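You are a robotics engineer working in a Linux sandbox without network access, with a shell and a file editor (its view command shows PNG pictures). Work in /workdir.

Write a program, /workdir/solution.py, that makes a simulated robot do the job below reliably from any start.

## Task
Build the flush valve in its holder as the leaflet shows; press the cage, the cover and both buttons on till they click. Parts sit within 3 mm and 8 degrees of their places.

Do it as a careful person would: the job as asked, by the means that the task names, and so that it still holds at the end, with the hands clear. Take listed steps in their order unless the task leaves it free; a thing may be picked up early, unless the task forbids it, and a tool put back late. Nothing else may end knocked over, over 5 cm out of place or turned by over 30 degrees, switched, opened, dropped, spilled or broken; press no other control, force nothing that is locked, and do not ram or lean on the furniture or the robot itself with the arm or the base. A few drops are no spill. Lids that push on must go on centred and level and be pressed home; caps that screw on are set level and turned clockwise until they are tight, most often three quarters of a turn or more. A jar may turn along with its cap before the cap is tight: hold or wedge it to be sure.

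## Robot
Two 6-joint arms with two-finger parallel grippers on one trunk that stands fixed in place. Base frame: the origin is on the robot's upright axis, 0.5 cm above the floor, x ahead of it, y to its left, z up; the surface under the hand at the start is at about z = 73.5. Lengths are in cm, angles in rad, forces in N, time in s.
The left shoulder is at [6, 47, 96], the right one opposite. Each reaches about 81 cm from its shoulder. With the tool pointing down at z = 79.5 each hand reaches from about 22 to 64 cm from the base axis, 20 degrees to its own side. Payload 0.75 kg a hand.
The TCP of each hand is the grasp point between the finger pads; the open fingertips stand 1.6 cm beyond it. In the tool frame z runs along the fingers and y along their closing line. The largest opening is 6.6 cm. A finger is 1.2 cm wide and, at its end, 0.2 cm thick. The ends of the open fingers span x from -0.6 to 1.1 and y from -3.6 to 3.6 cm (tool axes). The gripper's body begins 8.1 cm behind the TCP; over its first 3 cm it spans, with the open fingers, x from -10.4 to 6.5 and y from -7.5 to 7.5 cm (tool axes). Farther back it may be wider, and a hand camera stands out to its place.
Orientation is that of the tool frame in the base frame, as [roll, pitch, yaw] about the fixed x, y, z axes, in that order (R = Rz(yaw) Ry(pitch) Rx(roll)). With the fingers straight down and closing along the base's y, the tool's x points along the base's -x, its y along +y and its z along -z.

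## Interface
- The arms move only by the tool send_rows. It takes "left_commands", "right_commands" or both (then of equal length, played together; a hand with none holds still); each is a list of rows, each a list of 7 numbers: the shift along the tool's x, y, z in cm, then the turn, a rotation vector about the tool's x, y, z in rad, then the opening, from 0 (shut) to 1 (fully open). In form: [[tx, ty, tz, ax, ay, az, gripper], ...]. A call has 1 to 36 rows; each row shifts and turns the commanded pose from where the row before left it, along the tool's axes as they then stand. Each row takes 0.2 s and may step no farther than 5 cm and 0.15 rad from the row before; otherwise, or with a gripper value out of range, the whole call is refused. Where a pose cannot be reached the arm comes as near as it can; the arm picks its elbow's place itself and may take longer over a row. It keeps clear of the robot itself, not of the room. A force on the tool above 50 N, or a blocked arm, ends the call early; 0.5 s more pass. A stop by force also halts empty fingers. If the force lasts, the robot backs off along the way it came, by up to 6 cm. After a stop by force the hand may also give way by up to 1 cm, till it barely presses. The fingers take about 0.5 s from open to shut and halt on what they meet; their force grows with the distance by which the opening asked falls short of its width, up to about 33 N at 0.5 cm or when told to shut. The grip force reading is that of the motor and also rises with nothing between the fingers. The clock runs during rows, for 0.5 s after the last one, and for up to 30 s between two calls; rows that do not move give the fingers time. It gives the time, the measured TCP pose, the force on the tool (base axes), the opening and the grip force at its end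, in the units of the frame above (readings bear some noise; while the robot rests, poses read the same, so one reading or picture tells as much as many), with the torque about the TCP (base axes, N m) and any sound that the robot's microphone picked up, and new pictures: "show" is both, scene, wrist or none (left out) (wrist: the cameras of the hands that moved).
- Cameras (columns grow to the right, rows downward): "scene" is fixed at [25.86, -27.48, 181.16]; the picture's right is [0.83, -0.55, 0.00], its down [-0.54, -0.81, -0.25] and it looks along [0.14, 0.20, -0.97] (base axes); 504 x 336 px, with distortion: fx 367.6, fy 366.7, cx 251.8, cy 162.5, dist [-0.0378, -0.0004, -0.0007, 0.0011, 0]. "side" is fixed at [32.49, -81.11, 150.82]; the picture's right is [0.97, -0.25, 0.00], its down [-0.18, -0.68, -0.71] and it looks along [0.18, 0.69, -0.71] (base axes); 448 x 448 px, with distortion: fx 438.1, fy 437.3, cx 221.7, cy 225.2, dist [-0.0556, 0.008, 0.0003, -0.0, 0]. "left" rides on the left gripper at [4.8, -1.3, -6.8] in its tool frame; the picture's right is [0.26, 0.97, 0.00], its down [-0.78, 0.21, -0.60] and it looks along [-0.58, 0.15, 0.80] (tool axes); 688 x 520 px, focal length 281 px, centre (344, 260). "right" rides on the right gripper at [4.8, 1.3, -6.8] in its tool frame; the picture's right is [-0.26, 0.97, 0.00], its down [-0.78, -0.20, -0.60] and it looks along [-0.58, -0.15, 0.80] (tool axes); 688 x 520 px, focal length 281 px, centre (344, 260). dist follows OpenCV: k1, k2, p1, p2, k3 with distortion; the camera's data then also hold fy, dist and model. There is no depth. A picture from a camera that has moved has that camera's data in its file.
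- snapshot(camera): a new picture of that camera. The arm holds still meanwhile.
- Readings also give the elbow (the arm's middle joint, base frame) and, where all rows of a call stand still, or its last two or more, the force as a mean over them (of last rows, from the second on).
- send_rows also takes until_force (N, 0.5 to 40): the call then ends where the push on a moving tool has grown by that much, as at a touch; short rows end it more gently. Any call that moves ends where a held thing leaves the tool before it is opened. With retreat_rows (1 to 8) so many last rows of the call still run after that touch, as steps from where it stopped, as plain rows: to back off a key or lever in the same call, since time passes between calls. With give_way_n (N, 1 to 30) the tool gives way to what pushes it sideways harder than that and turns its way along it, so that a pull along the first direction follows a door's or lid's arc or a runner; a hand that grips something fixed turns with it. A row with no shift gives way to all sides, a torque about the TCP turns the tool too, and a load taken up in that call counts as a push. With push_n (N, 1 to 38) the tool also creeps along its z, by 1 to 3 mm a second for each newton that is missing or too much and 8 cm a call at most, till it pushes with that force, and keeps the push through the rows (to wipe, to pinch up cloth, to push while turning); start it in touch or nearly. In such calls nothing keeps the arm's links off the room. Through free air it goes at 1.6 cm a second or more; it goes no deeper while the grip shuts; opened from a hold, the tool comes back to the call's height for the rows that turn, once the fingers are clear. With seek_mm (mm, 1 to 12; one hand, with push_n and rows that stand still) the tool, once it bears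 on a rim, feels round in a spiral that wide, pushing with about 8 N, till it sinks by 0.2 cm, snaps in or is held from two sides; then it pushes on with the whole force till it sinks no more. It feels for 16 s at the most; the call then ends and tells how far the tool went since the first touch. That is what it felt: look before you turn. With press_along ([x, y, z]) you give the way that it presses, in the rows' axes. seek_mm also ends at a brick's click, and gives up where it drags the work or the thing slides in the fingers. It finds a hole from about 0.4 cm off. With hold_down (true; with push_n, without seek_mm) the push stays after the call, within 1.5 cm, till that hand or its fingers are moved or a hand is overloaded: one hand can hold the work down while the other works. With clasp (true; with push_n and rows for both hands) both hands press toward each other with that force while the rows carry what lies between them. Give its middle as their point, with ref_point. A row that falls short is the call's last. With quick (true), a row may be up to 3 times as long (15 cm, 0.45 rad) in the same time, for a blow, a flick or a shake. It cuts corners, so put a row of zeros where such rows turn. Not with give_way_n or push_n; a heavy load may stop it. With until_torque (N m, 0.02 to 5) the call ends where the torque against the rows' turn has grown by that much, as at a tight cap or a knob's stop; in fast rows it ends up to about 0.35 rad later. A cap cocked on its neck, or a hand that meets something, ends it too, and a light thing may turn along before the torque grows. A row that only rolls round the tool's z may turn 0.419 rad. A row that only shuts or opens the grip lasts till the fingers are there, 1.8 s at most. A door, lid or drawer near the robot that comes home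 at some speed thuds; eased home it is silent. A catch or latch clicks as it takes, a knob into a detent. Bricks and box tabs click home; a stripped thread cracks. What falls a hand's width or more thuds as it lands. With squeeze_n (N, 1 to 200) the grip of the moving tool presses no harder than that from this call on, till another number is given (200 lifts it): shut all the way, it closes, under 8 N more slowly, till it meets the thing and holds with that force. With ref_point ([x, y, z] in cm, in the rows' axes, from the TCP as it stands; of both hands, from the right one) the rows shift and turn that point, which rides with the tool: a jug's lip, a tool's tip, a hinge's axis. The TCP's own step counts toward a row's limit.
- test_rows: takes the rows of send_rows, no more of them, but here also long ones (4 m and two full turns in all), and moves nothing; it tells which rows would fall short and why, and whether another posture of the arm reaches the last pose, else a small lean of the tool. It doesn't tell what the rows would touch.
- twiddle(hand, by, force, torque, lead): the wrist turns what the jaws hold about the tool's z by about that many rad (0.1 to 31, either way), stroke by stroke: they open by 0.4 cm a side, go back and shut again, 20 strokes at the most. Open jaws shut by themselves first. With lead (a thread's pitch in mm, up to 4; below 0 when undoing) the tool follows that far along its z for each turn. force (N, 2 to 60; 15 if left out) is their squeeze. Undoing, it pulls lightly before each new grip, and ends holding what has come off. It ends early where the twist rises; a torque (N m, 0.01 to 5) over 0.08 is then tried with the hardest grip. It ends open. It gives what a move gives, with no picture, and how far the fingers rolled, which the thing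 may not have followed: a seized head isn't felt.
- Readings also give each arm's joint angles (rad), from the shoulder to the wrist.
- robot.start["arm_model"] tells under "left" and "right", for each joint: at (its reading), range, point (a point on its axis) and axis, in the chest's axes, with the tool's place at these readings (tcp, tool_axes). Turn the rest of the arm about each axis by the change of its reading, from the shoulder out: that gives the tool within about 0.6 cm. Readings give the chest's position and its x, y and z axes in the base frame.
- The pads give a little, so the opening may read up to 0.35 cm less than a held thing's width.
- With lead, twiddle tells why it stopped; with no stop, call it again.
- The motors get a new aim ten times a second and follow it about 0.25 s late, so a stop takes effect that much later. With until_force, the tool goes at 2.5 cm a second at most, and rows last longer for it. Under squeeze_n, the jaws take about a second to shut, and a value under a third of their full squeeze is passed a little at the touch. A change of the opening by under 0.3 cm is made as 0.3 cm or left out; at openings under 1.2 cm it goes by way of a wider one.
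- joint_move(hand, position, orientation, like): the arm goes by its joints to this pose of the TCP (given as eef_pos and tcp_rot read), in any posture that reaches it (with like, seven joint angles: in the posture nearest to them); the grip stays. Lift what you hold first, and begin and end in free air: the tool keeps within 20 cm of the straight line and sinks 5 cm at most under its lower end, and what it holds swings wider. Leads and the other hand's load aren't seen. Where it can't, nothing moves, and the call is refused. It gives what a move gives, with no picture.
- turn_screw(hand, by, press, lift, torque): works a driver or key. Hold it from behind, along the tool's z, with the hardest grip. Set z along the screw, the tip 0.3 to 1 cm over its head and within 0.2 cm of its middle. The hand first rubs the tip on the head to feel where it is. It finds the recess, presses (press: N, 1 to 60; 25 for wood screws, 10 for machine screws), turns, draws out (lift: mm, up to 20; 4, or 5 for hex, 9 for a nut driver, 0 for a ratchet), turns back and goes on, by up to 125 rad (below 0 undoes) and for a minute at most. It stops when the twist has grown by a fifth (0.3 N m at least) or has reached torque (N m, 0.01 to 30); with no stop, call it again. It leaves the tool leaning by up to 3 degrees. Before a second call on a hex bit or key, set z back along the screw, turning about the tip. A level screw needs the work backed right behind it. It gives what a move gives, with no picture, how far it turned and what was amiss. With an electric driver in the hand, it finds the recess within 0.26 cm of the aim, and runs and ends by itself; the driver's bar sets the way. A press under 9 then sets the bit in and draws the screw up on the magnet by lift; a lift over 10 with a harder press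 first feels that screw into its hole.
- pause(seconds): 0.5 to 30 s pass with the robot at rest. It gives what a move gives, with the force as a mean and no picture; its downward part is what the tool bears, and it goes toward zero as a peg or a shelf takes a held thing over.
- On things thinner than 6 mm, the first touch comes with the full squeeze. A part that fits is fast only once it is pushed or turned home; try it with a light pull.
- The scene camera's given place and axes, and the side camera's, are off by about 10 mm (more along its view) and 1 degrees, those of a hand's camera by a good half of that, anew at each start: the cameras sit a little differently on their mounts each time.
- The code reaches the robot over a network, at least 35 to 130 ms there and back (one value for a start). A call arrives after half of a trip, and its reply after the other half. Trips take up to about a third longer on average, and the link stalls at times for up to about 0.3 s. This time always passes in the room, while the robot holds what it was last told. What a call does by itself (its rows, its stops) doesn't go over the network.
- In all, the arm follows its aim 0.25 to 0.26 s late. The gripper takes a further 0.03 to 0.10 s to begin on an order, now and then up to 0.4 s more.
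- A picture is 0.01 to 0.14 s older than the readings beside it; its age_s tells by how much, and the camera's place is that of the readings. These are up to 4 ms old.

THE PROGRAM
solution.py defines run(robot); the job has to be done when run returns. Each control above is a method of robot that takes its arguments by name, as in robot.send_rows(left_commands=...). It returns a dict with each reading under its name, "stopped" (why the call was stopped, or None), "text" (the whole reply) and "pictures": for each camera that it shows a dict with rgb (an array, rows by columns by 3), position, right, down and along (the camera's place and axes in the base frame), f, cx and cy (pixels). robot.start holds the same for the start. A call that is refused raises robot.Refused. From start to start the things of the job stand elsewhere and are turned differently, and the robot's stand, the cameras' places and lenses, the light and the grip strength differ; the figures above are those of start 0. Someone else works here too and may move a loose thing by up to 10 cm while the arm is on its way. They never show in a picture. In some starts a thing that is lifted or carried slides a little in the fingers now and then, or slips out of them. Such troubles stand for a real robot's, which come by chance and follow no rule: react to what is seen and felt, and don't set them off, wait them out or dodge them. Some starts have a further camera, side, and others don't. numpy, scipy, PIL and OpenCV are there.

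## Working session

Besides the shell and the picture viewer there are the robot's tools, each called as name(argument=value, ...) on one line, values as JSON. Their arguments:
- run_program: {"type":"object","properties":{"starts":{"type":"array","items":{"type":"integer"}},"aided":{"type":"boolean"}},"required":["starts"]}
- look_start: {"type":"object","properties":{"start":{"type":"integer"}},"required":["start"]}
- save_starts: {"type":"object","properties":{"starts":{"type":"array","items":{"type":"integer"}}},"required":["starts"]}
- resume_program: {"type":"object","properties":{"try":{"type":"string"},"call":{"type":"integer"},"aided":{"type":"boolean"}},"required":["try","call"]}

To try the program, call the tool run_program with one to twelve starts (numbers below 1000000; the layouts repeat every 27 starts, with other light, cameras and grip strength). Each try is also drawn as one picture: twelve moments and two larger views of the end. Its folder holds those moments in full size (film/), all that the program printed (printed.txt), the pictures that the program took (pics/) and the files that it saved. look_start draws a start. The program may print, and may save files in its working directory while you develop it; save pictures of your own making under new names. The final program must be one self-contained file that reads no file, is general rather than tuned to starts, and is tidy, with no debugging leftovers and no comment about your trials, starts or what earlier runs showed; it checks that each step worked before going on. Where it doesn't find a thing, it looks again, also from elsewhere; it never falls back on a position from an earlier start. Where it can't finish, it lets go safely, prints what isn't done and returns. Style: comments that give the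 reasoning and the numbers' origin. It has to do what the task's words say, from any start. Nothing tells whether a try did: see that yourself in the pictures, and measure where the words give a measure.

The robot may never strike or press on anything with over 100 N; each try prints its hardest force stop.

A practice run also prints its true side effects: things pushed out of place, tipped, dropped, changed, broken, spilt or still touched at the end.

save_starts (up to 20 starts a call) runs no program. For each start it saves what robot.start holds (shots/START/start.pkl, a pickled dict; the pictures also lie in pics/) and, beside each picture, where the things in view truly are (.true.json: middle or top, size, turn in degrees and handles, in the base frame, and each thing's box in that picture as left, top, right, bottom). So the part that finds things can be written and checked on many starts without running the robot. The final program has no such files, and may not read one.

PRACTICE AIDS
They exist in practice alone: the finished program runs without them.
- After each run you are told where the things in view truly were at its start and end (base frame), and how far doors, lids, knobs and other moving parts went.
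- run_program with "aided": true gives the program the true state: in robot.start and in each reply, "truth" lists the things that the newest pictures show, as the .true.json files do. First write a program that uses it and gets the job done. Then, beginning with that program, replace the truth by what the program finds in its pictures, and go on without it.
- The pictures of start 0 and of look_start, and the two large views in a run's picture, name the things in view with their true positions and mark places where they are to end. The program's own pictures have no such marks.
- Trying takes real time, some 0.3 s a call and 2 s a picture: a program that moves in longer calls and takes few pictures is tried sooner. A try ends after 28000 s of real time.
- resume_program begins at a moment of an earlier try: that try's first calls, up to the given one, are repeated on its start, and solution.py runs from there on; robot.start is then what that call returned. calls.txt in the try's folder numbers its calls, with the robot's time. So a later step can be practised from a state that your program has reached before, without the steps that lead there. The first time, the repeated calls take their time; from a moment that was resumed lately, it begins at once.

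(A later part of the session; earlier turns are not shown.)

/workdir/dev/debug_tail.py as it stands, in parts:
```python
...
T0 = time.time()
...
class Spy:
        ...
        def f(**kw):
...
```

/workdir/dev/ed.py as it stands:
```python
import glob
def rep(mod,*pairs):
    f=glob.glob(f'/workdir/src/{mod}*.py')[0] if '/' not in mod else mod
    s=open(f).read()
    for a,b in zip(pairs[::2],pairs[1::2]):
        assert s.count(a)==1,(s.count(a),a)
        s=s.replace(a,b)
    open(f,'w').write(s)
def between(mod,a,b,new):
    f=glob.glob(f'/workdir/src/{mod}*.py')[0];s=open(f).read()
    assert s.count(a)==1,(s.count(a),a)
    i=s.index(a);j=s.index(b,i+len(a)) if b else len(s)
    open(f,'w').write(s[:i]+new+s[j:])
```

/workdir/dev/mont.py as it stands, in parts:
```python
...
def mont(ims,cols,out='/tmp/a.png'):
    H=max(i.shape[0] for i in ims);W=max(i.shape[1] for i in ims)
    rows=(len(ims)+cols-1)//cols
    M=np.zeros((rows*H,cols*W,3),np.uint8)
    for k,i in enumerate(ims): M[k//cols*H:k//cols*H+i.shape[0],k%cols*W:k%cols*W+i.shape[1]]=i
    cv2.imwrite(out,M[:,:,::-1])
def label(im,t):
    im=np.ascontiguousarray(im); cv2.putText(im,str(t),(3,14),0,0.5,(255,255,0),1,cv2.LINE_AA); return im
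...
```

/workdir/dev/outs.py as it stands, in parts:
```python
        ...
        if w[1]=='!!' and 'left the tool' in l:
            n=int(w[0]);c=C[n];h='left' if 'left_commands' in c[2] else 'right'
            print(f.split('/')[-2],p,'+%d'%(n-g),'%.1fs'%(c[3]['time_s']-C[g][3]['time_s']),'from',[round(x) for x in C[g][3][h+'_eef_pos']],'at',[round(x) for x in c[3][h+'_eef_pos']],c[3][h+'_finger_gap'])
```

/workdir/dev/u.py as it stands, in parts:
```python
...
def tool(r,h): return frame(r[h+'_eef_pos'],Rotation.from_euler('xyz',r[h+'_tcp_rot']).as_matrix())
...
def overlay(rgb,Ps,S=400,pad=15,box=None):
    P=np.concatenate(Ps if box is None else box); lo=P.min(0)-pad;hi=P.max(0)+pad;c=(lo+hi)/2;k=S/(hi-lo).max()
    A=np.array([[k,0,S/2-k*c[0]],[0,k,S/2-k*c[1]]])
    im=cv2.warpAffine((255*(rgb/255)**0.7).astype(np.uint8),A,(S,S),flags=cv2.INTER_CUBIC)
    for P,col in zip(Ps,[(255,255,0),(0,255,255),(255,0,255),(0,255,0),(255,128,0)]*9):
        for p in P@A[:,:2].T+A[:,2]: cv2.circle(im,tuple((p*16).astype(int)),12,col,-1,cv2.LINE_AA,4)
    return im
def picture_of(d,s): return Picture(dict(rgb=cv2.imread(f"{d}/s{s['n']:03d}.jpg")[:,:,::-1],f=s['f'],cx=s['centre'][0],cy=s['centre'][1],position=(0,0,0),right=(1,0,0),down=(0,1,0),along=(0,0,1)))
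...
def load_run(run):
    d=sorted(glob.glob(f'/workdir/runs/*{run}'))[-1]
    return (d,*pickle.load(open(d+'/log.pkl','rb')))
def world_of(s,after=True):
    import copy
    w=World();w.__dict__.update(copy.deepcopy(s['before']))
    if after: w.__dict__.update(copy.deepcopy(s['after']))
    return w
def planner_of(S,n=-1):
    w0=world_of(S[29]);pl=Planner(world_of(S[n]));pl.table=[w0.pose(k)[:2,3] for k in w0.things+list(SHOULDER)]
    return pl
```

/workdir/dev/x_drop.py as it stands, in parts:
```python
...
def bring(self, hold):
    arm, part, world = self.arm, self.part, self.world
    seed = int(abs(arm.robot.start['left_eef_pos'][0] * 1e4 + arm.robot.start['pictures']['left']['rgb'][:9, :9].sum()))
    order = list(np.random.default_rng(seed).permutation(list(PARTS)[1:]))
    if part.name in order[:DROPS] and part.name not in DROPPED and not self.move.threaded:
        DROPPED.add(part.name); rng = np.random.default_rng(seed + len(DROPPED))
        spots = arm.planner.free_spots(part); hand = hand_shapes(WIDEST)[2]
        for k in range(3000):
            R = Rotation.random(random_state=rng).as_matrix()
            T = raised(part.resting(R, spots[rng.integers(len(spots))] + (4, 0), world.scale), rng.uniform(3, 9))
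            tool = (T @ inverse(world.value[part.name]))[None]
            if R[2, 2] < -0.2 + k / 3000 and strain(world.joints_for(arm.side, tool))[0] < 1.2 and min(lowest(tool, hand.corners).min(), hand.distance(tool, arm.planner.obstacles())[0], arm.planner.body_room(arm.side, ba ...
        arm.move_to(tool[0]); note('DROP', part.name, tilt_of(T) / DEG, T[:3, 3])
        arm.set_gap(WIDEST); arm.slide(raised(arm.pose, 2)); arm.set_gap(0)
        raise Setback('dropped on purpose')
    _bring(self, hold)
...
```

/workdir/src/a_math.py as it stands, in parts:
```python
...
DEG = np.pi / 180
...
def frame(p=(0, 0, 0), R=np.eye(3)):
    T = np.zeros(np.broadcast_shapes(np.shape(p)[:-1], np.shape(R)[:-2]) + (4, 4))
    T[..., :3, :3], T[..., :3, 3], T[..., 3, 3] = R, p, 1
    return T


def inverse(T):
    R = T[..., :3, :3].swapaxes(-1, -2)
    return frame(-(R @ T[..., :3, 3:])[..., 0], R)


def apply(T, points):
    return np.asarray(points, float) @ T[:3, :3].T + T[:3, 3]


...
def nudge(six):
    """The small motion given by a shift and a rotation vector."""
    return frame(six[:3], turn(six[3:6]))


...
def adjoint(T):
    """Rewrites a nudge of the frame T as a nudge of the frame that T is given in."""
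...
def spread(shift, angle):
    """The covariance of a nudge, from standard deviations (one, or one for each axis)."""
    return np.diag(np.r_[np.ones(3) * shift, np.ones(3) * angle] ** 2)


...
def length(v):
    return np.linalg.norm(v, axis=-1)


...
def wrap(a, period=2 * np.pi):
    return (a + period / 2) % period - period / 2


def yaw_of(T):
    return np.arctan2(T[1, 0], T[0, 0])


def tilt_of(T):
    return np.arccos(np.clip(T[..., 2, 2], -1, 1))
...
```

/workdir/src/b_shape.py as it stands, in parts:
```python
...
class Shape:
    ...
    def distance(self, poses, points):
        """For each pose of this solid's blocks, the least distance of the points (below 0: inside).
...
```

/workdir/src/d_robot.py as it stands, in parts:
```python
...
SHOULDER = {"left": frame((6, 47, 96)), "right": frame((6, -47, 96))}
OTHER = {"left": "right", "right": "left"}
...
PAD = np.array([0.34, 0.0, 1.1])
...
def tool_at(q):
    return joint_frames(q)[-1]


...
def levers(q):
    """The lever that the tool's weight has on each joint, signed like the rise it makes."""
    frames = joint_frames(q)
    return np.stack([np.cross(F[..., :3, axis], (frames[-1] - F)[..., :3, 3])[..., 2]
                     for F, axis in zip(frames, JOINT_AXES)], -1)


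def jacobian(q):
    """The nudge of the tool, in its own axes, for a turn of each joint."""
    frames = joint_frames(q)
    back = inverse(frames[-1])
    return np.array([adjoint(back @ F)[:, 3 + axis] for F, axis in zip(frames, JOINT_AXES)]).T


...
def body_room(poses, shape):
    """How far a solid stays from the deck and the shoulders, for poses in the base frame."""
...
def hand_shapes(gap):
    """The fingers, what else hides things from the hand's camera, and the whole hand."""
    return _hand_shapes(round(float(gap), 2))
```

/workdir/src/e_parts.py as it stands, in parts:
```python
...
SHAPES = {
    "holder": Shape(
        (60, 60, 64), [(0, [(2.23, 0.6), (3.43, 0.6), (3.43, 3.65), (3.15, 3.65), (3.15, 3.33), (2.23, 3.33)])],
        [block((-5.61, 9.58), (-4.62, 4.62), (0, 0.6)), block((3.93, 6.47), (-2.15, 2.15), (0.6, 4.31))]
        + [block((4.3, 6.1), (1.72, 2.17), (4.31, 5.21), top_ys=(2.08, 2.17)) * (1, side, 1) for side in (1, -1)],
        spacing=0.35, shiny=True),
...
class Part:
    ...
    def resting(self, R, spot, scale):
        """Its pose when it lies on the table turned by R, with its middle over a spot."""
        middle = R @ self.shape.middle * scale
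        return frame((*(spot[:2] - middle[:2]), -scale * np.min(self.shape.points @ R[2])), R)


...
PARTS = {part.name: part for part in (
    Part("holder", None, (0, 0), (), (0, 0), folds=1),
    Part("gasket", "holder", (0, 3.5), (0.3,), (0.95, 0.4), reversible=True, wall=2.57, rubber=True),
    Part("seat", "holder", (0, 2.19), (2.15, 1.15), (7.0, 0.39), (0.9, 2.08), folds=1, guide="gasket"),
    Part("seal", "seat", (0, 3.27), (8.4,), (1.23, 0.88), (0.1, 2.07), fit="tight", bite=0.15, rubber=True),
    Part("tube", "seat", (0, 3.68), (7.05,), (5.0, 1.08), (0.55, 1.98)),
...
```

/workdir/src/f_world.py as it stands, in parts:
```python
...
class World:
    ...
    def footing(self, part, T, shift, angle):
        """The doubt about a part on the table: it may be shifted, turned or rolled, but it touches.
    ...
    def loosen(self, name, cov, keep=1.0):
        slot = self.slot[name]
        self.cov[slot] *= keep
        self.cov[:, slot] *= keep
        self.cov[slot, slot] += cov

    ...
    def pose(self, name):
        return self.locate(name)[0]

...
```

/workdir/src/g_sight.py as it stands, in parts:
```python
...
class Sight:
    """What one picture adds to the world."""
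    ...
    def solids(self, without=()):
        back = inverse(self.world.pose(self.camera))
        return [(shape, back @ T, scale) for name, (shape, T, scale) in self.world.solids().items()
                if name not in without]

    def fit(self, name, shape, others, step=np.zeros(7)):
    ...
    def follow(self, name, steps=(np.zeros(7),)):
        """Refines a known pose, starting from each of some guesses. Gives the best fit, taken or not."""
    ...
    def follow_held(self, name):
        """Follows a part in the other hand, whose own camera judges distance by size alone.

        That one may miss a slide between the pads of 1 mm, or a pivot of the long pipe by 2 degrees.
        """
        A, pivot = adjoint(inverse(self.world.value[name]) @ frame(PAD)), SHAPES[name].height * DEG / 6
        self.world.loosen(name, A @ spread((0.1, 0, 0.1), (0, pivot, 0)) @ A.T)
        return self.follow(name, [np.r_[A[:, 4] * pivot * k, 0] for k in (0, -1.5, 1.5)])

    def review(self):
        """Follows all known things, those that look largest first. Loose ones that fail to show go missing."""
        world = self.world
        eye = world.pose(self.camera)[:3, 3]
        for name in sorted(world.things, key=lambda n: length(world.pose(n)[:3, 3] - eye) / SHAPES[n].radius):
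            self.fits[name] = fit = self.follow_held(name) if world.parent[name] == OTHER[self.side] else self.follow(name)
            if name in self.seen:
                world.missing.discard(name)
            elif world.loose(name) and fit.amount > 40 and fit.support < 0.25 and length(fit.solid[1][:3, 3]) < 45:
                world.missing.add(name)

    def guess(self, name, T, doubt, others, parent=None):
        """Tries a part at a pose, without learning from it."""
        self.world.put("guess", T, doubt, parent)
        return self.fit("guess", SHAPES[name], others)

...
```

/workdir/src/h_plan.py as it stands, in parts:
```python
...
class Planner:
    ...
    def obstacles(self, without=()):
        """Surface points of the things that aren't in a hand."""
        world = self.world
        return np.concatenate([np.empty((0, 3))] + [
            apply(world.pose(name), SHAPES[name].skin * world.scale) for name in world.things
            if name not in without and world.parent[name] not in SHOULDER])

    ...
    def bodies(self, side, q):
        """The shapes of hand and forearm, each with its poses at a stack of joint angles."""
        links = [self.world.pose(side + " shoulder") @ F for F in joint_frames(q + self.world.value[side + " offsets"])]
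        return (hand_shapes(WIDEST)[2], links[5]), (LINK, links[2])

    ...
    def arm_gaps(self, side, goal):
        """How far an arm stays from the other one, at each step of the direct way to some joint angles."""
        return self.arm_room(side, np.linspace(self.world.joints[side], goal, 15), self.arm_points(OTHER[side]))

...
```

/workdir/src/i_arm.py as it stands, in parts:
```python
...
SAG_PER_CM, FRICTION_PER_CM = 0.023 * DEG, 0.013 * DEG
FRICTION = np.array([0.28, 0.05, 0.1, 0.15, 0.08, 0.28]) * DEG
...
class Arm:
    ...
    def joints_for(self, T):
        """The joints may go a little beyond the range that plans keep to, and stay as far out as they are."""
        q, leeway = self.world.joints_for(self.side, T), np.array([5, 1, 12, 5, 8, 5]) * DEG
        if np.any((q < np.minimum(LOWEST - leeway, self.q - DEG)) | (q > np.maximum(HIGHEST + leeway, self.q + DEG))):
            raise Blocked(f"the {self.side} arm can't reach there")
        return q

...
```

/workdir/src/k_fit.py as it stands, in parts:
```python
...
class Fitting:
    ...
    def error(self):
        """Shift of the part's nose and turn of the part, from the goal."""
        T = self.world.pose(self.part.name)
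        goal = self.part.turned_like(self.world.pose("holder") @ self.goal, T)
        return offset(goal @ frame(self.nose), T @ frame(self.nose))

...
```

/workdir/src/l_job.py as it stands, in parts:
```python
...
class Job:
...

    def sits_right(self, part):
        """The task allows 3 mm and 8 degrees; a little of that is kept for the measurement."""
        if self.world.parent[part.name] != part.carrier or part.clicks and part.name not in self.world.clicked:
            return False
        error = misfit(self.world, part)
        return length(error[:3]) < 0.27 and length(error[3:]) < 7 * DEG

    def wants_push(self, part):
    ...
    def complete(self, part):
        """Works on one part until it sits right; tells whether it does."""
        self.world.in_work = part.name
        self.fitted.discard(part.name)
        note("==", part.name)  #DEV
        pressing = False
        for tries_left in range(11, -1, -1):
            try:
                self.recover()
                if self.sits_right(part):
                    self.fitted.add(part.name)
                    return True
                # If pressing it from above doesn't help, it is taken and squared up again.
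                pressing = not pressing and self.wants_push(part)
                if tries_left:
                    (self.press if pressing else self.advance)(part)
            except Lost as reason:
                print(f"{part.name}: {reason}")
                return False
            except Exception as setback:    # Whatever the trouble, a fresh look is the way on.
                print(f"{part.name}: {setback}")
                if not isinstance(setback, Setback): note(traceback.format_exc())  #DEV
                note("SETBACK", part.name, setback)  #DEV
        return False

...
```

```bash
cd /workdir && cat > /tmp/t16.py <<'E'
from u import *
cases=pickle.load(open('/tmp/cagecases.pkl','rb'));R=[]
for d,s in cases[int(sys.argv[1])::2]:
    w=world_of(s,False);sg=Sight(w,picture_of(d,s),s['camera'].split()[0]);own=w.parent['cage']==sg.side
    true=yaw_of(world_of(s).pose('seat'))+(s['truth']['valve cage']['yaw']-s['truth']['valve seat']['yaw']-45)*DEG
    err=lambda st:wrap(yaw_of(w.pose('cage')@nudge(st))-true,90*DEG)/DEG
    if not own:
        A=adjoint(inverse(w.value['cage'])@frame(PAD));w.loosen('cage',A@spread((.1,0,.1),(0,1.5*DEG,0))@A.T)
    o=sg.solids({'cage'}|w.missing)
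    fs=[sg.fit('cage',SHAPES['cage'],o,np.eye(7)[5]*k*DEG) for k in (0,-3.5,3.5)]
    b=max(fs,key=lambda f:f.merit);R.append((own,err(np.zeros(7)),err(fs[0].step),err(b.step),fs[0].merit,b.merit))
    if abs(R[-1][2]-R[-1][3])>1 or abs(R[-1][3])>2.5: print(d[-12:],s['n'],np.array(R[-1]))
R=np.array(R);print(len(R),np.sqrt(np.mean(R[:,1:4]**2,0)))
E
(timeout 570 dev/py /tmp/t16.py 0 > /tmp/o0 2>&1 &  timeout 570 dev/py /tmp/t16.py 1 > /tmp/o1 2>&1; wait); cat /tmp/o0 /tmp/o1
```

```text
023_start118 119 [ 1.    0.9  -0.8   1.07  0.56  0.59]
023_start121 159 [ 1.   -1.37 -0.98  0.36  0.52  0.58]
023_start140 115 [1.   3.55 2.31 0.89 0.46 0.67]
024_start143 236 [ 1.    1.12  1.06 -0.12  0.7   0.71]
024_start144 140 [1.   2.15 2.74 2.74 0.82 0.82]
025_start147 115 [1.   4.58 3.95 0.45 0.47 0.72]
025_start147 117 [1.   3.3  3.89 0.28 0.5  0.7 ]
025_start147 119 [1.   2.93 3.68 0.11 0.48 0.73]
025_start147 121 [1.   3.13 5.88 0.71 0.45 0.74]
025_start165 125 [ 1.   -0.8  -0.86 -1.9   0.65  0.66]
026_start172 115 [ 1.   -0.8  -1.8   0.1   0.57  0.61]
026_start172 117 [ 1.   -0.98 -1.63  0.38  0.56  0.58]
026_start175 137 [1.   5.4  3.08 0.   0.47 0.61]
026_start175 139 [ 1.    2.77  3.16 -0.04  0.52  0.63]
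026_start175 141 [ 1.    2.22  2.85 -0.34  0.49  0.66]
026_start175 143 [ 1.    0.92  3.26 -1.43  0.48  0.68]
026_start175 145 [ 1.    2.9   5.53 -0.59  0.51  0.73]
026_start175 147 [1.   6.98 8.46 1.33 0.46 0.68]
376 [1.16 1.09 0.8 ]
024_start144 141 [1.   2.72 2.77 2.75 0.82 0.83]
026_start175 146 [0.   5.44 4.84 4.84 0.57 0.57]
026_start175 148 [0.   8.29 7.3  7.53 0.48 0.51]
375 [1.07 0.94 0.95]
```

```bash
cd /workdir && cat > /tmp/e3.py <<'E'
from ed import *
rep('g_','''        """Follows a part in the other hand, whose own camera judges distance by size alone.

        That one may miss a slide between the pads of 1 mm, or a pivot of the long pipe by 2 degrees.
        """
        A, pivot = adjoint(inverse(self.world.value[name]) @ frame(PAD)), SHAPES[name].height * DEG / 6
        self.world.loosen(name, A @ spread((0.1, 0, 0.1), (0, pivot, 0)) @ A.T)
        return self.follow(name, [np.r_[A[:, 4] * pivot * k, 0] for k in (0, -1.5, 1.5)])
''','''        """Follows a part in a hand from several guesses, since its edges have like ones close beside them."""
        # A spin of 3.5 degrees lays one edge of a cage's rib on the next.
        steps = [np.eye(7)[5] * spin * DEG for spin in ((0, -3.5, 3.5) if PARTS[name].folds else (0,))]
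        if self.world.parent[name] != self.side:
            # The other hand's camera judges distance by size alone. It may have missed
            # a slide between the pads of 1 mm, or a pivot of the long pipe by 2 degrees.
            A, pivot = adjoint(inverse(self.world.value[name]) @ frame(PAD)), SHAPES[name].height * DEG / 6
            self.world.loosen(name, A @ spread((0.1, 0, 0.1), (0, pivot, 0)) @ A.T)
            steps += [np.r_[A[:, 4] * pivot * k, 0] for k in (-1.5, 1.5)]
        return self.follow(name, steps)
''','if world.parent[name] == OTHER[self.side] else self.follow(name)','if world.parent[name] in SHOULDER else self.follow(name)')
rep('l_','''    def sits_right(self, part):''','''    def sits_right(self, part, leeway=1):''',
'''        return length(error[:3]) < 0.27 and length(error[3:]) < 7 * DEG
''','''        return length(error[:3]) < 0.27 * leeway and length(error[3:]) < 7 * DEG * leeway
''','''                    return True
                # If pressing''','''                    return True
                if part.clicks and self.sits_right(part, leeway=2):
                    # What has clicked is locked, and must not be forced.
                    print(f"{part.name}: it seems to have locked a little off its place")
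                    return True
                # If pressing''')
E
dev/py /tmp/e3.py; for s in 162 143 174 168; do echo ---- $s; grep -B9 -A5 SETBACK runs/026_start$s/log.txt | grep -v "settle\|aim" | cut -c1-140; done
```

```text
---- 162
100 #62 l 10
101 #63 r 5 gasket:0.35/1.6
101 placed [7.2 7. ] [-1.2 0.1 0.7 0.2 -0.3 0.3]
101 == seal
101 plan seal left askew 200.00 tilt 140.00 34.62 3.55
104 #64 l 1
107 #65 l 0 seal:0.30/2.3
107 confirm seal 179.80 0.35 seal 0.00 0.71
108 SETBACK seal it isn't between the fingers
110 #66 l 7
110 plan seal left tilt 45 stops 0 costs 2.05 4.72
112 #67 l 1 seal:0.72/4.8
115 #68 l 1
---- 143
533 #193 l 11
534 #194 r 5
534 placed [8.9 9.2] [1. -0. 0.1 -1. 0. 0. ]
534 == big button
534 plan big button right tilt 45 stops 0 costs 0.44 3.28
536 #195 r 6
540 #196 r 2 big button:0.29/2.0
540 confirm big button 0.42 0.41 small button 0.00 0.61
541 SETBACK big button it isn't between the fingers
544 #197 r 10 big button:0.17/0.7 small button:0.20/0.2
544 found [('small button', 1.06), ('big button', 1.24)] missing set() 2.08
544 plan big button right tilt 15 stops 1 costs 0.53 3.79
546 #198 r 4
---- 174
427 error [0.3 0.4 -0.4 -0.1 -0.5 0.2] [-0.1 0.4 -0.1 -0.2 0.6 0.1]
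430 #163 l 7
431 #164 r 11
431 placed [7.6 7. ] [-0.2 -0.2 0. 0.3 0.7 0.2]
431 == funnel
431 plan funnel left tilt 40 stops 0 costs 0.12 0.93
434 #165 l 3
438 #166 l 3
439 SETBACK funnel it isn't between the fingers
439 plan funnel right tilt 45 stops 0 costs 0.05 1.00
442 #167 r 5
445 #168 r 2
---- 168
237 #98 r 6
237 choose [8.4 8.4 8.4 8.4 8.3 8. 5.5 4.5 3.1 3. 3.2 3.3 3.6 3.9 3.8 3.7 2.7 2.7 3. 2.7 2.6 2.6 1.7]
237 placed [8.4 7.2] [0.4 -0.3 4.3 1.2 -1.1 0. ]
237 plan seal left tilt 80 stops 0 costs 2.23 4.60
240 #99 l 8
244 #100 l 9
246 gap 2.62 expected 1.70 9.00
248 SETBACK seal the fingers missed it
251 #101 r 8
251 plan seal left tilt 80 stops 0 costs 3.21 4.57
254 #102 l 8
257 #103 l 9
```

```bash
cd /workdir && W=150 dev/lg 026_start174 431 440; grep -n "seal" runs/026_start162/log.txt | head -12; cat > /tmp/t17.py <<'E'
from u import *
ims=[]
for run,ns in (('026_start162',(6,7,64)),('026_start143',(195,196,197)),('026_start174',(165,166,167))):
    d,S,C=load_run(run)
    for n in ns:
        s=S[n];ims.append(label(overlay(picture_of(d,s).rgb,list(s['pix'].values()),500,0,[np.array([[0,0],[688,520]])])[61:439],str(n)))
    if '162' in run:
      part=PARTS['seal']
      for n in range(65):
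        s=S[n]
        if 'seal' not in s['sup']: continue
        w=world_of(s,False);sg=Sight(w,picture_of(d,s),s['camera'].split()[0]);sg.review();T0=w.pose('seal')
        fs=[sg.guess('seal',T,w.footing(part,T,.3,8*DEG)+spread(.15,0),sg.solids({'seal'})) for T in [T0]+[part.resting(r,apply(T0,part.shape.middle*w.scale),w.scale) for r in part.rests]]
        print(n,round(tilt_of(T0)/DEG),np.array([(f.support,f.surprise,f.amount) for f in fs]).ravel())
mont(ims,3)
E
dev/py /tmp/t17.py
```

```text
431 #164 r 11
431 placed [7.6 7. ] [-0.2 -0.2 0. 0.3 0.7 0.2]
431 == funnel
431 plan funnel left tilt 40 stops 0 costs 0.12 0.93
434 #165 l 3
436 settle 1 [-1.5 0.5 1.5] [0.1 0.1 0.6] drift [-0.2 -1. 1. 0.8 -0.9 -0.3]
438 #166 l 3
439 SETBACK funnel it isn't between the fingers
439 plan funnel right tilt 45 stops 0 costs 0.05 1.00
14:4 found [('seal', 1.07)] missing {'cage', 'pipe'} 4.06
47:18 #30 l 3 seal:0.26/1.9
52:24 #32 l 3 gasket:0.66/1.1 seal:0.37/4.5
121:101 == seal
122:101 plan seal left askew 200.00 tilt 140.00 34.62 3.55
125:107 #65 l 0 seal:0.30/2.3
126:107 confirm seal 179.80 0.35 seal 0.00 0.71
127:108 SETBACK seal it isn't between the fingers
129:110 plan seal left tilt 45 stops 0 costs 2.05 4.72
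130:112 #67 l 1 seal:0.72/4.8
135:120 #69 l 1 seal:0.63/0.7
138:123 #70 l 4 seal:0.50/0.8
8 180 [  0.82   0.36  84.01   0.86   1.31 132.26   0.82   0.37  84.02]
11 180 [  0.82   0.48  73.63   0.84   2.73 113.41   0.82   0.56  73.67]
16 180 [  0.82   0.5   83.95   0.86   1.18 132.16   0.82   0.54  83.98]
18 180 [ 0.89  0.4  38.14  0.84  1.23 53.35  0.89  0.38 38.16]
21 180 [  0.82   0.48  73.57   0.84   2.66 113.35   0.82   0.59  73.63]
26 180 [  0.82   0.44  83.85   0.86   1.21 131.97   0.82   0.5   83.87]
28 180 [ 0.89  0.41 38.1   0.84  1.23 53.3   0.89  0.39 38.13]
30 180 [ 0.62  2.13 79.04  0.82  2.66 90.68  0.62  2.3  79.05]
32 180 [ 0.7   2.49 86.66  0.84  3.56 98.56  0.7   2.66 85.31]
64 180 [  0.8    1.29  87.7    0.69   2.33 140.01   0.8    1.45  87.7 ]
```

View /tmp/a.png

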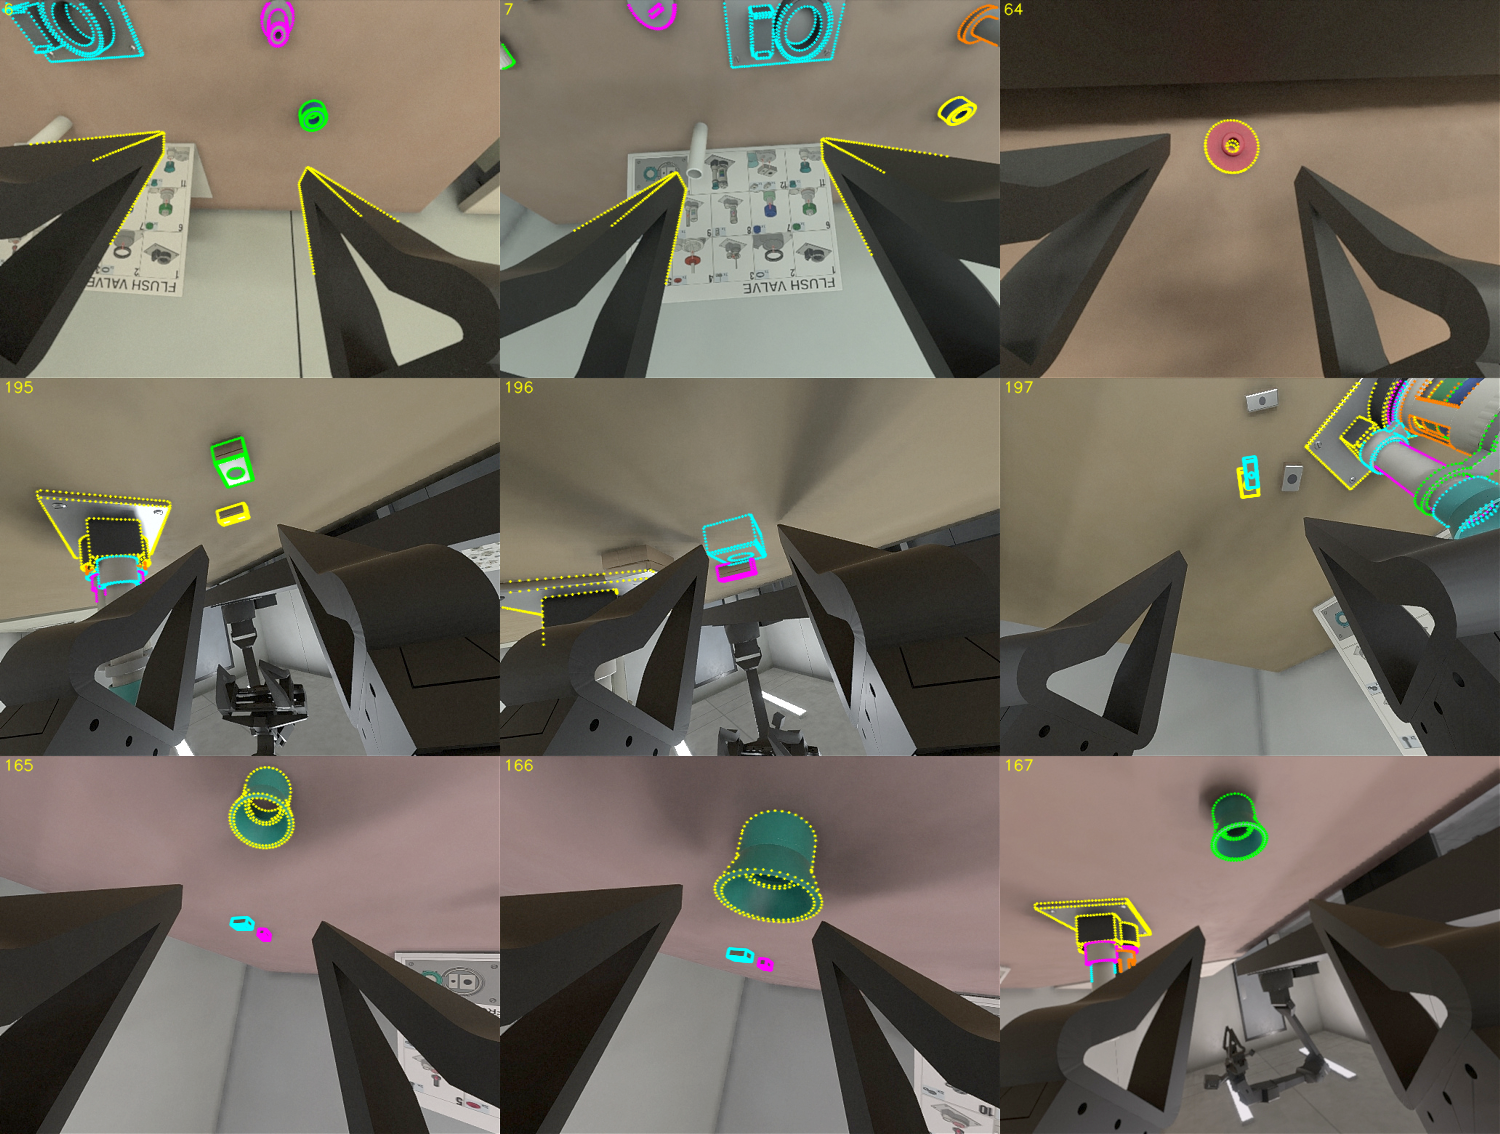

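```bash
cd /workdir && cat > /tmp/t18.py <<'E'
from u import *
d,S,C=load_run('026_start174')
for n,k,kw,r in C[430:441]:
    rows=kw.get('left_commands')
    print(n,k,len(rows or []),np.sum(rows,0)[:3] if rows else '',r.get('left_eef_pos'),r.get('left_force'),np.array(r.get('left_joint angles',[]))/DEG,r.get('time_s'),r['text'][:60].replace('\n',' '))
for n in (165,166):
    pl=planner_of(S,n);w=pl.world
    print([sh.distance(P,pl.obstacles(('funnel',))) for sh,P in pl.bodies('left',w.joints['left'][None])],pl.arm_gaps('left',w.joints['left'])[0],w.pose('left')[:3,3],w.pose('funnel')[:3,3],pl.body_room('left',w.pose('left')[None],hand_shapes(6)[2]))
E
dev/py /tmp/t18.py
```

```text
431 snapshot 0  None None [] None taken
432 send_rows 0  [50.89, 11.28, 94.61] [-0.7, 0.1, -2.8] [ 29.79  34.89   0.    65.37  28.59  66.   -67.61] 621.2 time_s: 621.2 left_eef_pos: [50.89, 11.28, 94.61] left_tcp_r
433 send_rows 15 [ -6.32 -22.86  16.15] [36.72, -11.22, 83.67] [-2.4, 6.3, 1.0] [ 64.97  48.7    0.    64.29 -17.88  31.91  24.58] 624.9 time_s: 624.9 left_eef_pos: [36.72, -11.22, 83.67] left_tcp_
434 snapshot 0  None None [] None taken
435 send_rows 6 [0.83 0.4  4.7 ] [38.04, -12.9, 79.18] [-3.4, 6.8, 2.1] [ 64.57  57.7    0.    56.09 -18.79  30.6   25.32] 627.2 time_s: 627.2 left_eef_pos: [38.04, -12.9, 79.18] left_tcp_r
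436 send_rows 1 [ 0.83 -0.66  0.33] [37.99, -12.82, 78.47] [-3.7, 8.1, 1.4] [ 64.57  58.38   0.    56.09 -19.02  30.19  26.3 ] 628.0 time_s: 628.0 left_eef_pos: [37.99, -12.82, 78.47] left_tcp_
437 send_rows 8 [-0.38  0.45  2.16] [38.6, -14.17, 76.98] [-4.5, 7.7, 2.5] [ 64.57  63.43   0.    49.1  -18.39  31.23  25.38] 630.2 time_s: 630.2 left_eef_pos: [38.6, -14.17, 76.98] left_tcp_r
438 snapshot 0  None None [] None taken
439 send_rows 10 [-3.57 -0.59 -7.71] [37.28, -12.55, 83.76] [3.1, -7.4, -1.5] [ 65.32  50.88   0.    61.02 -19.88  31.    26.87] 633.1 time_s: 633.1 left_eef_pos: [37.28, -12.55, 83.76] left_tcp_
440 send_rows 18 [ 26.21  50.81 -23.93] [28.91, 42.54, 100.95] [3.1, -1.6, 1.4] [ 11.57 -25.1    0.   124.27  -0.69  77.69  10.03] 637.6 time_s: 637.6 left_eef_pos: [28.91, 42.54, 100.95] left_tcp_
441 send_rows 0  [28.87, 42.55, 100.93] [3.1, -1.8, 1.0] [ 11.57 -25.1    0.   124.39  -0.69  77.69  10.03] 642.4 time_s: 642.4 left_eef_pos: [28.87, 42.55, 100.93] left_tcp_
[array([10.92], dtype=float32), array([17.03], dtype=float32)] 15.727685 [ 36.05 -12.4   11.06] [ 37.96 -15.14   0.08] [9.]
[array([8.98], dtype=float32), array([13.92], dtype=float32)] 15.855231 [ 37.81 -15.37   4.37] [ 37.96 -15.14   0.08] [9.]
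```

```bash
cd /workdir && grep -E "settle|aim|plan" runs/026_start174/log.txt | sed -n 60,120p | cut -c1-120; cat > /tmp/t19.py <<'E'
import re,glob,numpy as np
np.set_printoptions(precision=2,suppress=True,linewidth=170)
for f in sorted(glob.glob('/workdir/runs/02[56]_*/log.txt')):
    D=np.array([[float(x) for x in re.sub(r'[\[\]]',' ',l.split('drift')[1]).split()] for l in open(f) if 'drift' in l])
    print(f[14:27],len(D),D.std(0),(np.abs(D)>.95).sum(0))
E
python3 /tmp/t19.py
```

```text
501 settle 2 [0.4 1. 0. ] [-0.2 -0.2 0.2] drift [-0.1 -0.6 1. 0.8 -0.5 -0.4]
516 settle 3 [-1.7 0.5 0.5] [-0.1 0.1 0.1] drift [-0.1 -0.5 0.6 0.3 0.1 0.2]
544 plan small button right tilt 5 stops 1 costs 0.00 4.23
548 settle 1 [1.3 -0.7 0.8] [0.2 -0.1 0. ] drift [0. 0.1 -0.7 0.1 0.3 -0.1]
550 settle 0 [-0.9 -0.7 -0.3] [-0.2 0.4 0.3] drift [0. 0.1 -0.6 0. 0.4 0.1]
557 settle 0 [0.2 -1. 0.5] [-0. -0.1 -0.3] drift [0.1 -0.1 -0.2 -0.2 0.2 0.1]
560 plan small button left tilt 30 stops 0 costs 0.00 2.23
564 settle 0 [0.2 0.4 -5. ] [-0.3 -0.2 0.1] drift [-0.2 -0.6 1. 0.7 -0.3 -0.4]
566 settle 0 [0.2 1. -1.2] [0.4 -0.3 0.3] drift [-0.1 -0.6 1. 1. -0.5 -0.8]
580 settle 2 [0.2 0.3 2.9] [0.2 -0.1 0.3] drift [-0. -0.4 0.7 0.3 -0.2 0.6]
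025_start120/ 55 [0.14 0.26 0.42 0.2  0.18 0.29] [0 0 3 0 0 0]
025_start139/ 46 [0.17 0.29 0.49 0.44 0.32 0.46] [0 0 4 2 0 3]
025_start147/ 54 [0.11 0.22 0.4  0.22 0.19 0.31] [0 0 5 2 0 1]
025_start148/ 48 [0.11 0.41 0.63 0.26 0.23 0.23] [0 0 6 0 0 0]
025_start162/ 9 [0.23 0.14 0.37 0.38 0.18 0.15] [0 0 0 0 0 0]
025_start163/ 49 [0.14 0.33 0.68 0.44 0.34 0.41] [0 8 8 4 2 2]
025_start164/ 52 [0.14 0.26 0.54 0.3  0.25 0.33] [0 0 4 1 0 0]
025_start165/ 62 [0.17 0.22 0.39 0.42 0.35 0.54] [ 0  7 29  1  7  3]
026_start143/ 47 [0.08 0.29 0.33 0.36 0.23 0.28] [0 0 0 1 0 0]
026_start162/ 44 [0.15 0.23 0.35 0.33 0.24 0.3 ] [0 0 3 0 0 0]
026_start166/ 41 [0.13 0.18 0.31 0.35 0.25 0.27] [0 0 0 0 0 0]
026_start167/ 45 [0.12 0.25 0.57 0.25 0.24 0.36] [0 0 4 0 0 2]
026_start168/ 48 [0.13 0.26 0.41 0.29 0.25 0.29] [0 0 2 0 0 0]
026_start169/ 39 [0.17 0.19 0.45 0.46 0.25 0.31] [0 1 4 0 0 0]
026_start170/ 45 [0.17 0.22 0.27 0.28 0.18 0.26] [0 0 0 0 0 0]
026_start171/ 51 [0.07 0.14 0.3  0.32 0.22 0.34] [0 0 0 2 0 0]
026_start172/ 45 [0.18 0.14 0.25 0.26 0.21 0.23] [0 0 0 0 0 0]
026_start173/ 53 [0.12 0.26 0.59 0.26 0.32 0.33] [0 0 4 0 0 0]
026_start174/ 49 [0.15 0.3  0.59 0.31 0.34 0.33] [0 1 9 1 0 0]
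026_start175/ 44 [0.07 0.33 0.58 0.18 0.33 0.28] [ 0  1 10  0  0  0]
```

```bash
cd /workdir && cat src/a_math.py | sed -n 1,113p | grep -A9 "def nudge\|def offset\|def adjoint\|def spread"; cat > /tmp/t20.py <<'E'
from u import *
from i_arm import *
data={}
for d in sorted(glob.glob('/workdir/runs/02[56]_*')):
    S,C=pickle.load(open(d+'/log.pkl','rb'))
    for h in SHOULDER:
        q=S[0]['before']['joints'][h];T=tool_at(q+SAG_PER_CM*levers(q));rec=[]
        for n,k,kw,r in C:
            rows=kw.get(h+'_commands')
            if k!='send_rows': continue
            if r['stopped']: break
            if not rows: continue
            A=[joints_for(T)]
            for row in rows: T=T@nudge(np.array(row[:6]));A.append(joints_for(T))
            q0,q=q,joints_for(inverse(SHOULDER[h])@tool(r,h))
            rec.append((n,np.array(A),q0,q,max(length(np.array(rows)[:,:3]))))
        data[d[-12:],h]=rec
pickle.dump(data,open('/tmp/aims.pkl','wb'))
E
dev/py /tmp/t20.py; cat > /tmp/t21.py <<'E'
from u import *
from i_arm import *
data=pickle.load(open('/tmp/aims.pkl','rb'));allr=[]
for key,rec in data.items():
    U,H,X=[],[],[]
    for n,A,q0,q,big in rec:
        if len(A)<9 or big<2: continue
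        fr=FRICTION+FRICTION_PER_CM*np.abs(levers(q));lean=np.zeros(6)
        for a,b in zip(A,A[1:]): lean=np.clip(lean+(b-a)/fr,-1,1)
        U.append(A[-1]-q-SAG_PER_CM*levers(q)-lean*fr);H.append(np.linalg.inv(adjoint(tool_at(A[-1]))@jacobian(A[-1])));X.append((levers(q),lean*fr))
    U,H=np.array(U),np.array(H);e=np.linalg.lstsq(H.reshape(-1,6),U.ravel(),rcond=None)[0];R=U-H@e
    print(key[0],key[1][0],len(U),np.sqrt(np.mean(U**2,0))/DEG,np.sqrt(np.mean(R**2,0))/DEG,np.abs(R).max(0)/DEG,e[3:]/DEG)
E
dev/py /tmp/t21.py
```

```text
def nudge(six):
    """The small motion given by a shift and a rotation vector."""
    return frame(six[:3], turn(six[3:6]))


def offset(A, B):
    """Shift and rotation vector from pose A to pose B, in A's axes."""
    D = inverse(A) @ B
    return np.r_[D[:3, 3], rotvec_of(D[:3, :3])]


def adjoint(T):
    """Rewrites a nudge of the frame T as a nudge of the frame that T is given in."""
    A = np.zeros((6, 6))
    A[:3, :3] = A[3:, 3:] = T[:3, :3]
    x, y, z = T[:3, 3]
    A[:3, 3:] = np.array([[0, -z, y], [z, 0, -x], [-y, x, 0]]) @ T[:3, :3]
    return A


def spread(shift, angle):
    """The covariance of a nudge, from standard deviations (one, or one for each axis)."""
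    return np.diag(np.r_[np.ones(3) * shift, np.ones(3) * angle] ** 2)


def raised(T, height):
    return frame(np.multiply.outer(height, UP)) @ T


def length(v):
025_start120 l 32 [0.23 0.19 0.4  0.34 0.32 0.4 ] [0.15 0.2  0.34 0.23 0.28 0.28] [0.34 0.51 1.02 0.65 0.73 0.64] [-0.3  -0.32  0.02]
025_start120 r 37 [0.22 0.16 0.41 0.37 0.27 0.39] [0.14 0.15 0.3  0.23 0.2  0.29] [0.35 0.44 0.9  0.57 0.48 0.73] [ 0.28 -0.04  0.01]
025_start139 l 29 [0.23 0.33 0.44 0.36 0.28 0.48] [0.21 0.28 0.39 0.24 0.3  0.36] [0.45 0.63 0.88 0.76 0.74 1.06] [-0.14 -0.21  0.11]
025_start139 r 33 [0.29 0.31 0.66 0.3  0.37 0.39] [0.18 0.24 0.52 0.24 0.35 0.32] [0.51 0.65 1.38 0.59 0.91 1.01] [ 0.05 -0.14  0.13]
025_start147 l 36 [0.21 0.24 0.43 0.26 0.26 0.29] [0.21 0.22 0.37 0.21 0.26 0.29] [0.65 0.53 1.06 0.46 0.78 0.81] [-0.05 -0.21  0.01]
025_start147 r 39 [0.37 0.29 0.49 0.44 0.43 0.46] [0.23 0.29 0.39 0.26 0.35 0.35] [0.83 0.77 0.96 0.74 0.8  1.06] [ 0.3  -0.05 -0.04]
025_start148 l 36 [0.18 0.31 0.44 0.25 0.27 0.26] [0.17 0.27 0.42 0.18 0.26 0.24] [0.41 0.57 1.13 0.45 0.53 0.5 ] [-0.23  0.03  0.02]
025_start148 r 41 [0.22 0.2  0.39 0.32 0.3  0.4 ] [0.21 0.19 0.31 0.25 0.26 0.34] [0.48 0.56 0.79 0.64 0.52 0.87] [ 0.13 -0.17 -0.1 ]
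025_start162 l 20 [0.31 0.26 0.5  0.3  0.44 0.43] [0.29 0.29 0.45 0.2  0.3  0.4 ] [0.65 0.98 1.4  0.55 0.65 1.1 ] [-0.22 -0.13 -0.  ]
025_start162 r 22 [0.27 0.29 0.38 0.23 0.23 0.36] [0.26 0.26 0.34 0.18 0.23 0.34] [0.65 0.61 0.85 0.32 0.4  0.86] [ 0.17 -0.02 -0.02]
025_start163 l 7 [0.11 0.18 0.16 0.12 0.22 0.21] [0.1  0.15 0.15 0.12 0.22 0.21] [0.15 0.25 0.21 0.18 0.44 0.31] [-0.06 -0.08 -0.04]
025_start163 r 4 [0.19 0.24 0.11 0.25 0.09 0.26] [0.12 0.21 0.04 0.17 0.16 0.17] [0.19 0.29 0.07 0.23 0.27 0.28] [ 0.16 -0.1   0.06]
025_start164 l 28 [0.44 0.33 0.52 0.44 0.42 0.53] [0.27 0.28 0.45 0.23 0.32 0.34] [0.9  0.74 1.12 0.5  0.75 0.56] [-0.35  0.09  0.05]
025_start164 r 38 [0.32 0.56 0.47 0.25 0.5  0.5 ] [0.27 0.34 0.46 0.22 0.38 0.39] [0.72 0.85 1.39 0.88 1.04 1.32] [ 0.2  -0.13 -0.19]
025_start165 l 31 [0.25 0.24 0.54 0.4  0.34 0.48] [0.19 0.26 0.47 0.25 0.34 0.33] [0.37 0.64 1.19 0.53 0.76 0.67] [-0.24 -0.02 -0.09]
025_start165 r 36 [0.52 0.4  0.81 0.36 0.36 0.74] [0.36 0.39 0.72 0.35 0.38 0.55] [1.06 0.77 1.48 1.36 0.85 1.19] [ 0.17 -0.15  0.06]
026_start143 l 25 [0.26 0.24 0.36 0.39 0.28 0.46] [0.16 0.24 0.33 0.25 0.29 0.28] [0.37 0.46 0.82 0.54 0.82 0.52] [-0.22  0.16 -0.06]
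026_start143 r 26 [0.27 0.22 0.53 0.37 0.36 0.48] [0.18 0.21 0.4  0.3  0.27 0.41] [0.4  0.51 0.83 0.72 0.63 0.86] [ 0.18 -0.22  0.04]
026_start162 l 21 [0.42 0.52 0.77 0.43 0.52 0.64] [0.27 0.35 0.6  0.28 0.33 0.42] [0.58 0.65 1.83 0.82 1.13 1.07] [-0.15 -0.06 -0.12]
026_start162 r 27 [0.25 0.26 0.3  0.36 0.3  0.47] [0.19 0.27 0.29 0.21 0.27 0.36] [0.54 0.6  0.91 0.49 0.68 0.8 ] [ 0.33 -0.06 -0.07]
026_start166 l 21 [0.18 0.17 0.33 0.29 0.29 0.39] [0.17 0.18 0.33 0.23 0.26 0.36] [0.46 0.38 0.77 0.56 0.52 0.68] [-0.19 -0.02 -0.02]
026_start166 r 22 [0.1  0.27 0.38 0.32 0.32 0.29] [0.11 0.25 0.36 0.26 0.29 0.28] [0.23 0.47 0.74 0.55 0.78 0.54] [ 0.21 -0.18 -0.1 ]
026_start167 l 26 [0.33 0.25 0.44 0.24 0.24 0.43] [0.21 0.2  0.33 0.21 0.22 0.38] [0.58 0.49 0.67 0.57 0.44 0.89] [ 0.08 -0.13 -0.01]
026_start167 r 28 [0.25 0.28 0.44 0.37 0.21 0.51] [0.25 0.29 0.41 0.28 0.23 0.45] [0.51 0.69 0.97 0.99 0.6  1.15] [ 0.05  0.07 -0.24]
026_start168 l 27 [0.34 0.35 0.41 0.32 0.39 0.49] [0.21 0.24 0.33 0.25 0.33 0.33] [0.42 0.51 0.95 0.7  0.82 0.89] [-0.12  0.06 -0.13]
026_start168 r 29 [0.45 0.42 0.55 0.3  0.28 0.51] [0.3  0.36 0.5  0.22 0.28 0.37] [1.08 0.79 1.26 0.48 0.63 1.09] [ 0.12 -0.29  0.05]
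026_start169 l 19 [0.28 0.27 0.4  0.24 0.2  0.44] [0.27 0.27 0.4  0.22 0.19 0.43] [0.81 0.58 0.81 0.44 0.38 1.11] [-0.07 -0.1  -0.02]
026_start169 r 26 [0.23 0.41 0.5  0.36 0.34 0.41] [0.22 0.39 0.45 0.26 0.32 0.38] [0.59 0.75 0.86 0.69 0.7  0.95] [ 0.03 -0.31  0.11]
026_start170 l 29 [0.25 0.25 0.37 0.3  0.38 0.37] [0.24 0.26 0.38 0.26 0.34 0.35] [0.81 0.75 0.9  0.53 1.02 0.76] [-0.14 -0.14  0.  ]
026_start170 r 27 [0.38 0.28 0.49 0.36 0.33 0.54] [0.28 0.27 0.46 0.31 0.3  0.42] [0.72 0.59 1.18 0.6  0.64 0.94] [ 0.04 -0.17 -0.04]
026_start171 l 28 [0.23 0.27 0.57 0.34 0.38 0.47] [0.16 0.21 0.43 0.24 0.26 0.3 ] [0.38 0.45 1.19 0.57 0.52 0.72] [-0.29 -0.19 -0.15]
026_start171 r 38 [0.33 0.19 0.28 0.4  0.24 0.39] [0.22 0.15 0.26 0.22 0.21 0.33] [0.7  0.4  0.5  0.57 0.45 0.94] [ 0.29  0.02 -0.01]
026_start172 l 22 [0.17 0.28 0.4  0.26 0.25 0.25] [0.17 0.2  0.32 0.19 0.26 0.22] [0.45 0.36 0.94 0.39 0.6  0.45] [-0.11 -0.08  0.1 ]
026_start172 r 26 [0.19 0.26 0.5  0.27 0.36 0.36] [0.17 0.23 0.41 0.22 0.3  0.33] [0.35 0.56 1.24 0.45 1.01 0.86] [ 0.22 -0.   -0.16]
026_start173 l 30 [0.24 0.26 0.42 0.27 0.24 0.37] [0.17 0.22 0.41 0.24 0.25 0.33] [0.5  0.5  1.22 0.77 0.6  1.01] [-0.13 -0.27  0.03]
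026_start173 r 29 [0.15 0.31 0.62 0.34 0.45 0.42] [0.13 0.25 0.42 0.22 0.28 0.28] [0.28 0.71 0.9  0.46 0.65 0.54] [ 0.25 -0.03  0.02]
026_start174 l 28 [0.22 0.32 0.55 0.28 0.37 0.38] [0.21 0.26 0.49 0.23 0.33 0.34] [0.42 0.51 1.18 0.59 0.71 0.77] [-0.02 -0.19 -0.22]
026_start174 r 30 [0.32 0.39 0.66 0.26 0.48 0.4 ] [0.24 0.37 0.63 0.22 0.46 0.32] [0.53 1.22 2.19 0.47 1.16 0.64] [ 0.36 -0.06 -0.11]
026_start175 l 25 [0.14 0.32 0.4  0.3  0.24 0.23] [0.14 0.23 0.37 0.21 0.22 0.24] [0.29 0.58 0.81 0.41 0.52 0.48] [-0.24 -0.05  0.06]
026_start175 r 24 [0.31 0.28 0.32 0.28 0.26 0.34] [0.19 0.24 0.29 0.21 0.26 0.27] [0.44 0.64 0.7  0.5  0.59 0.69] [ 0.18 -0.05 -0.05]
```

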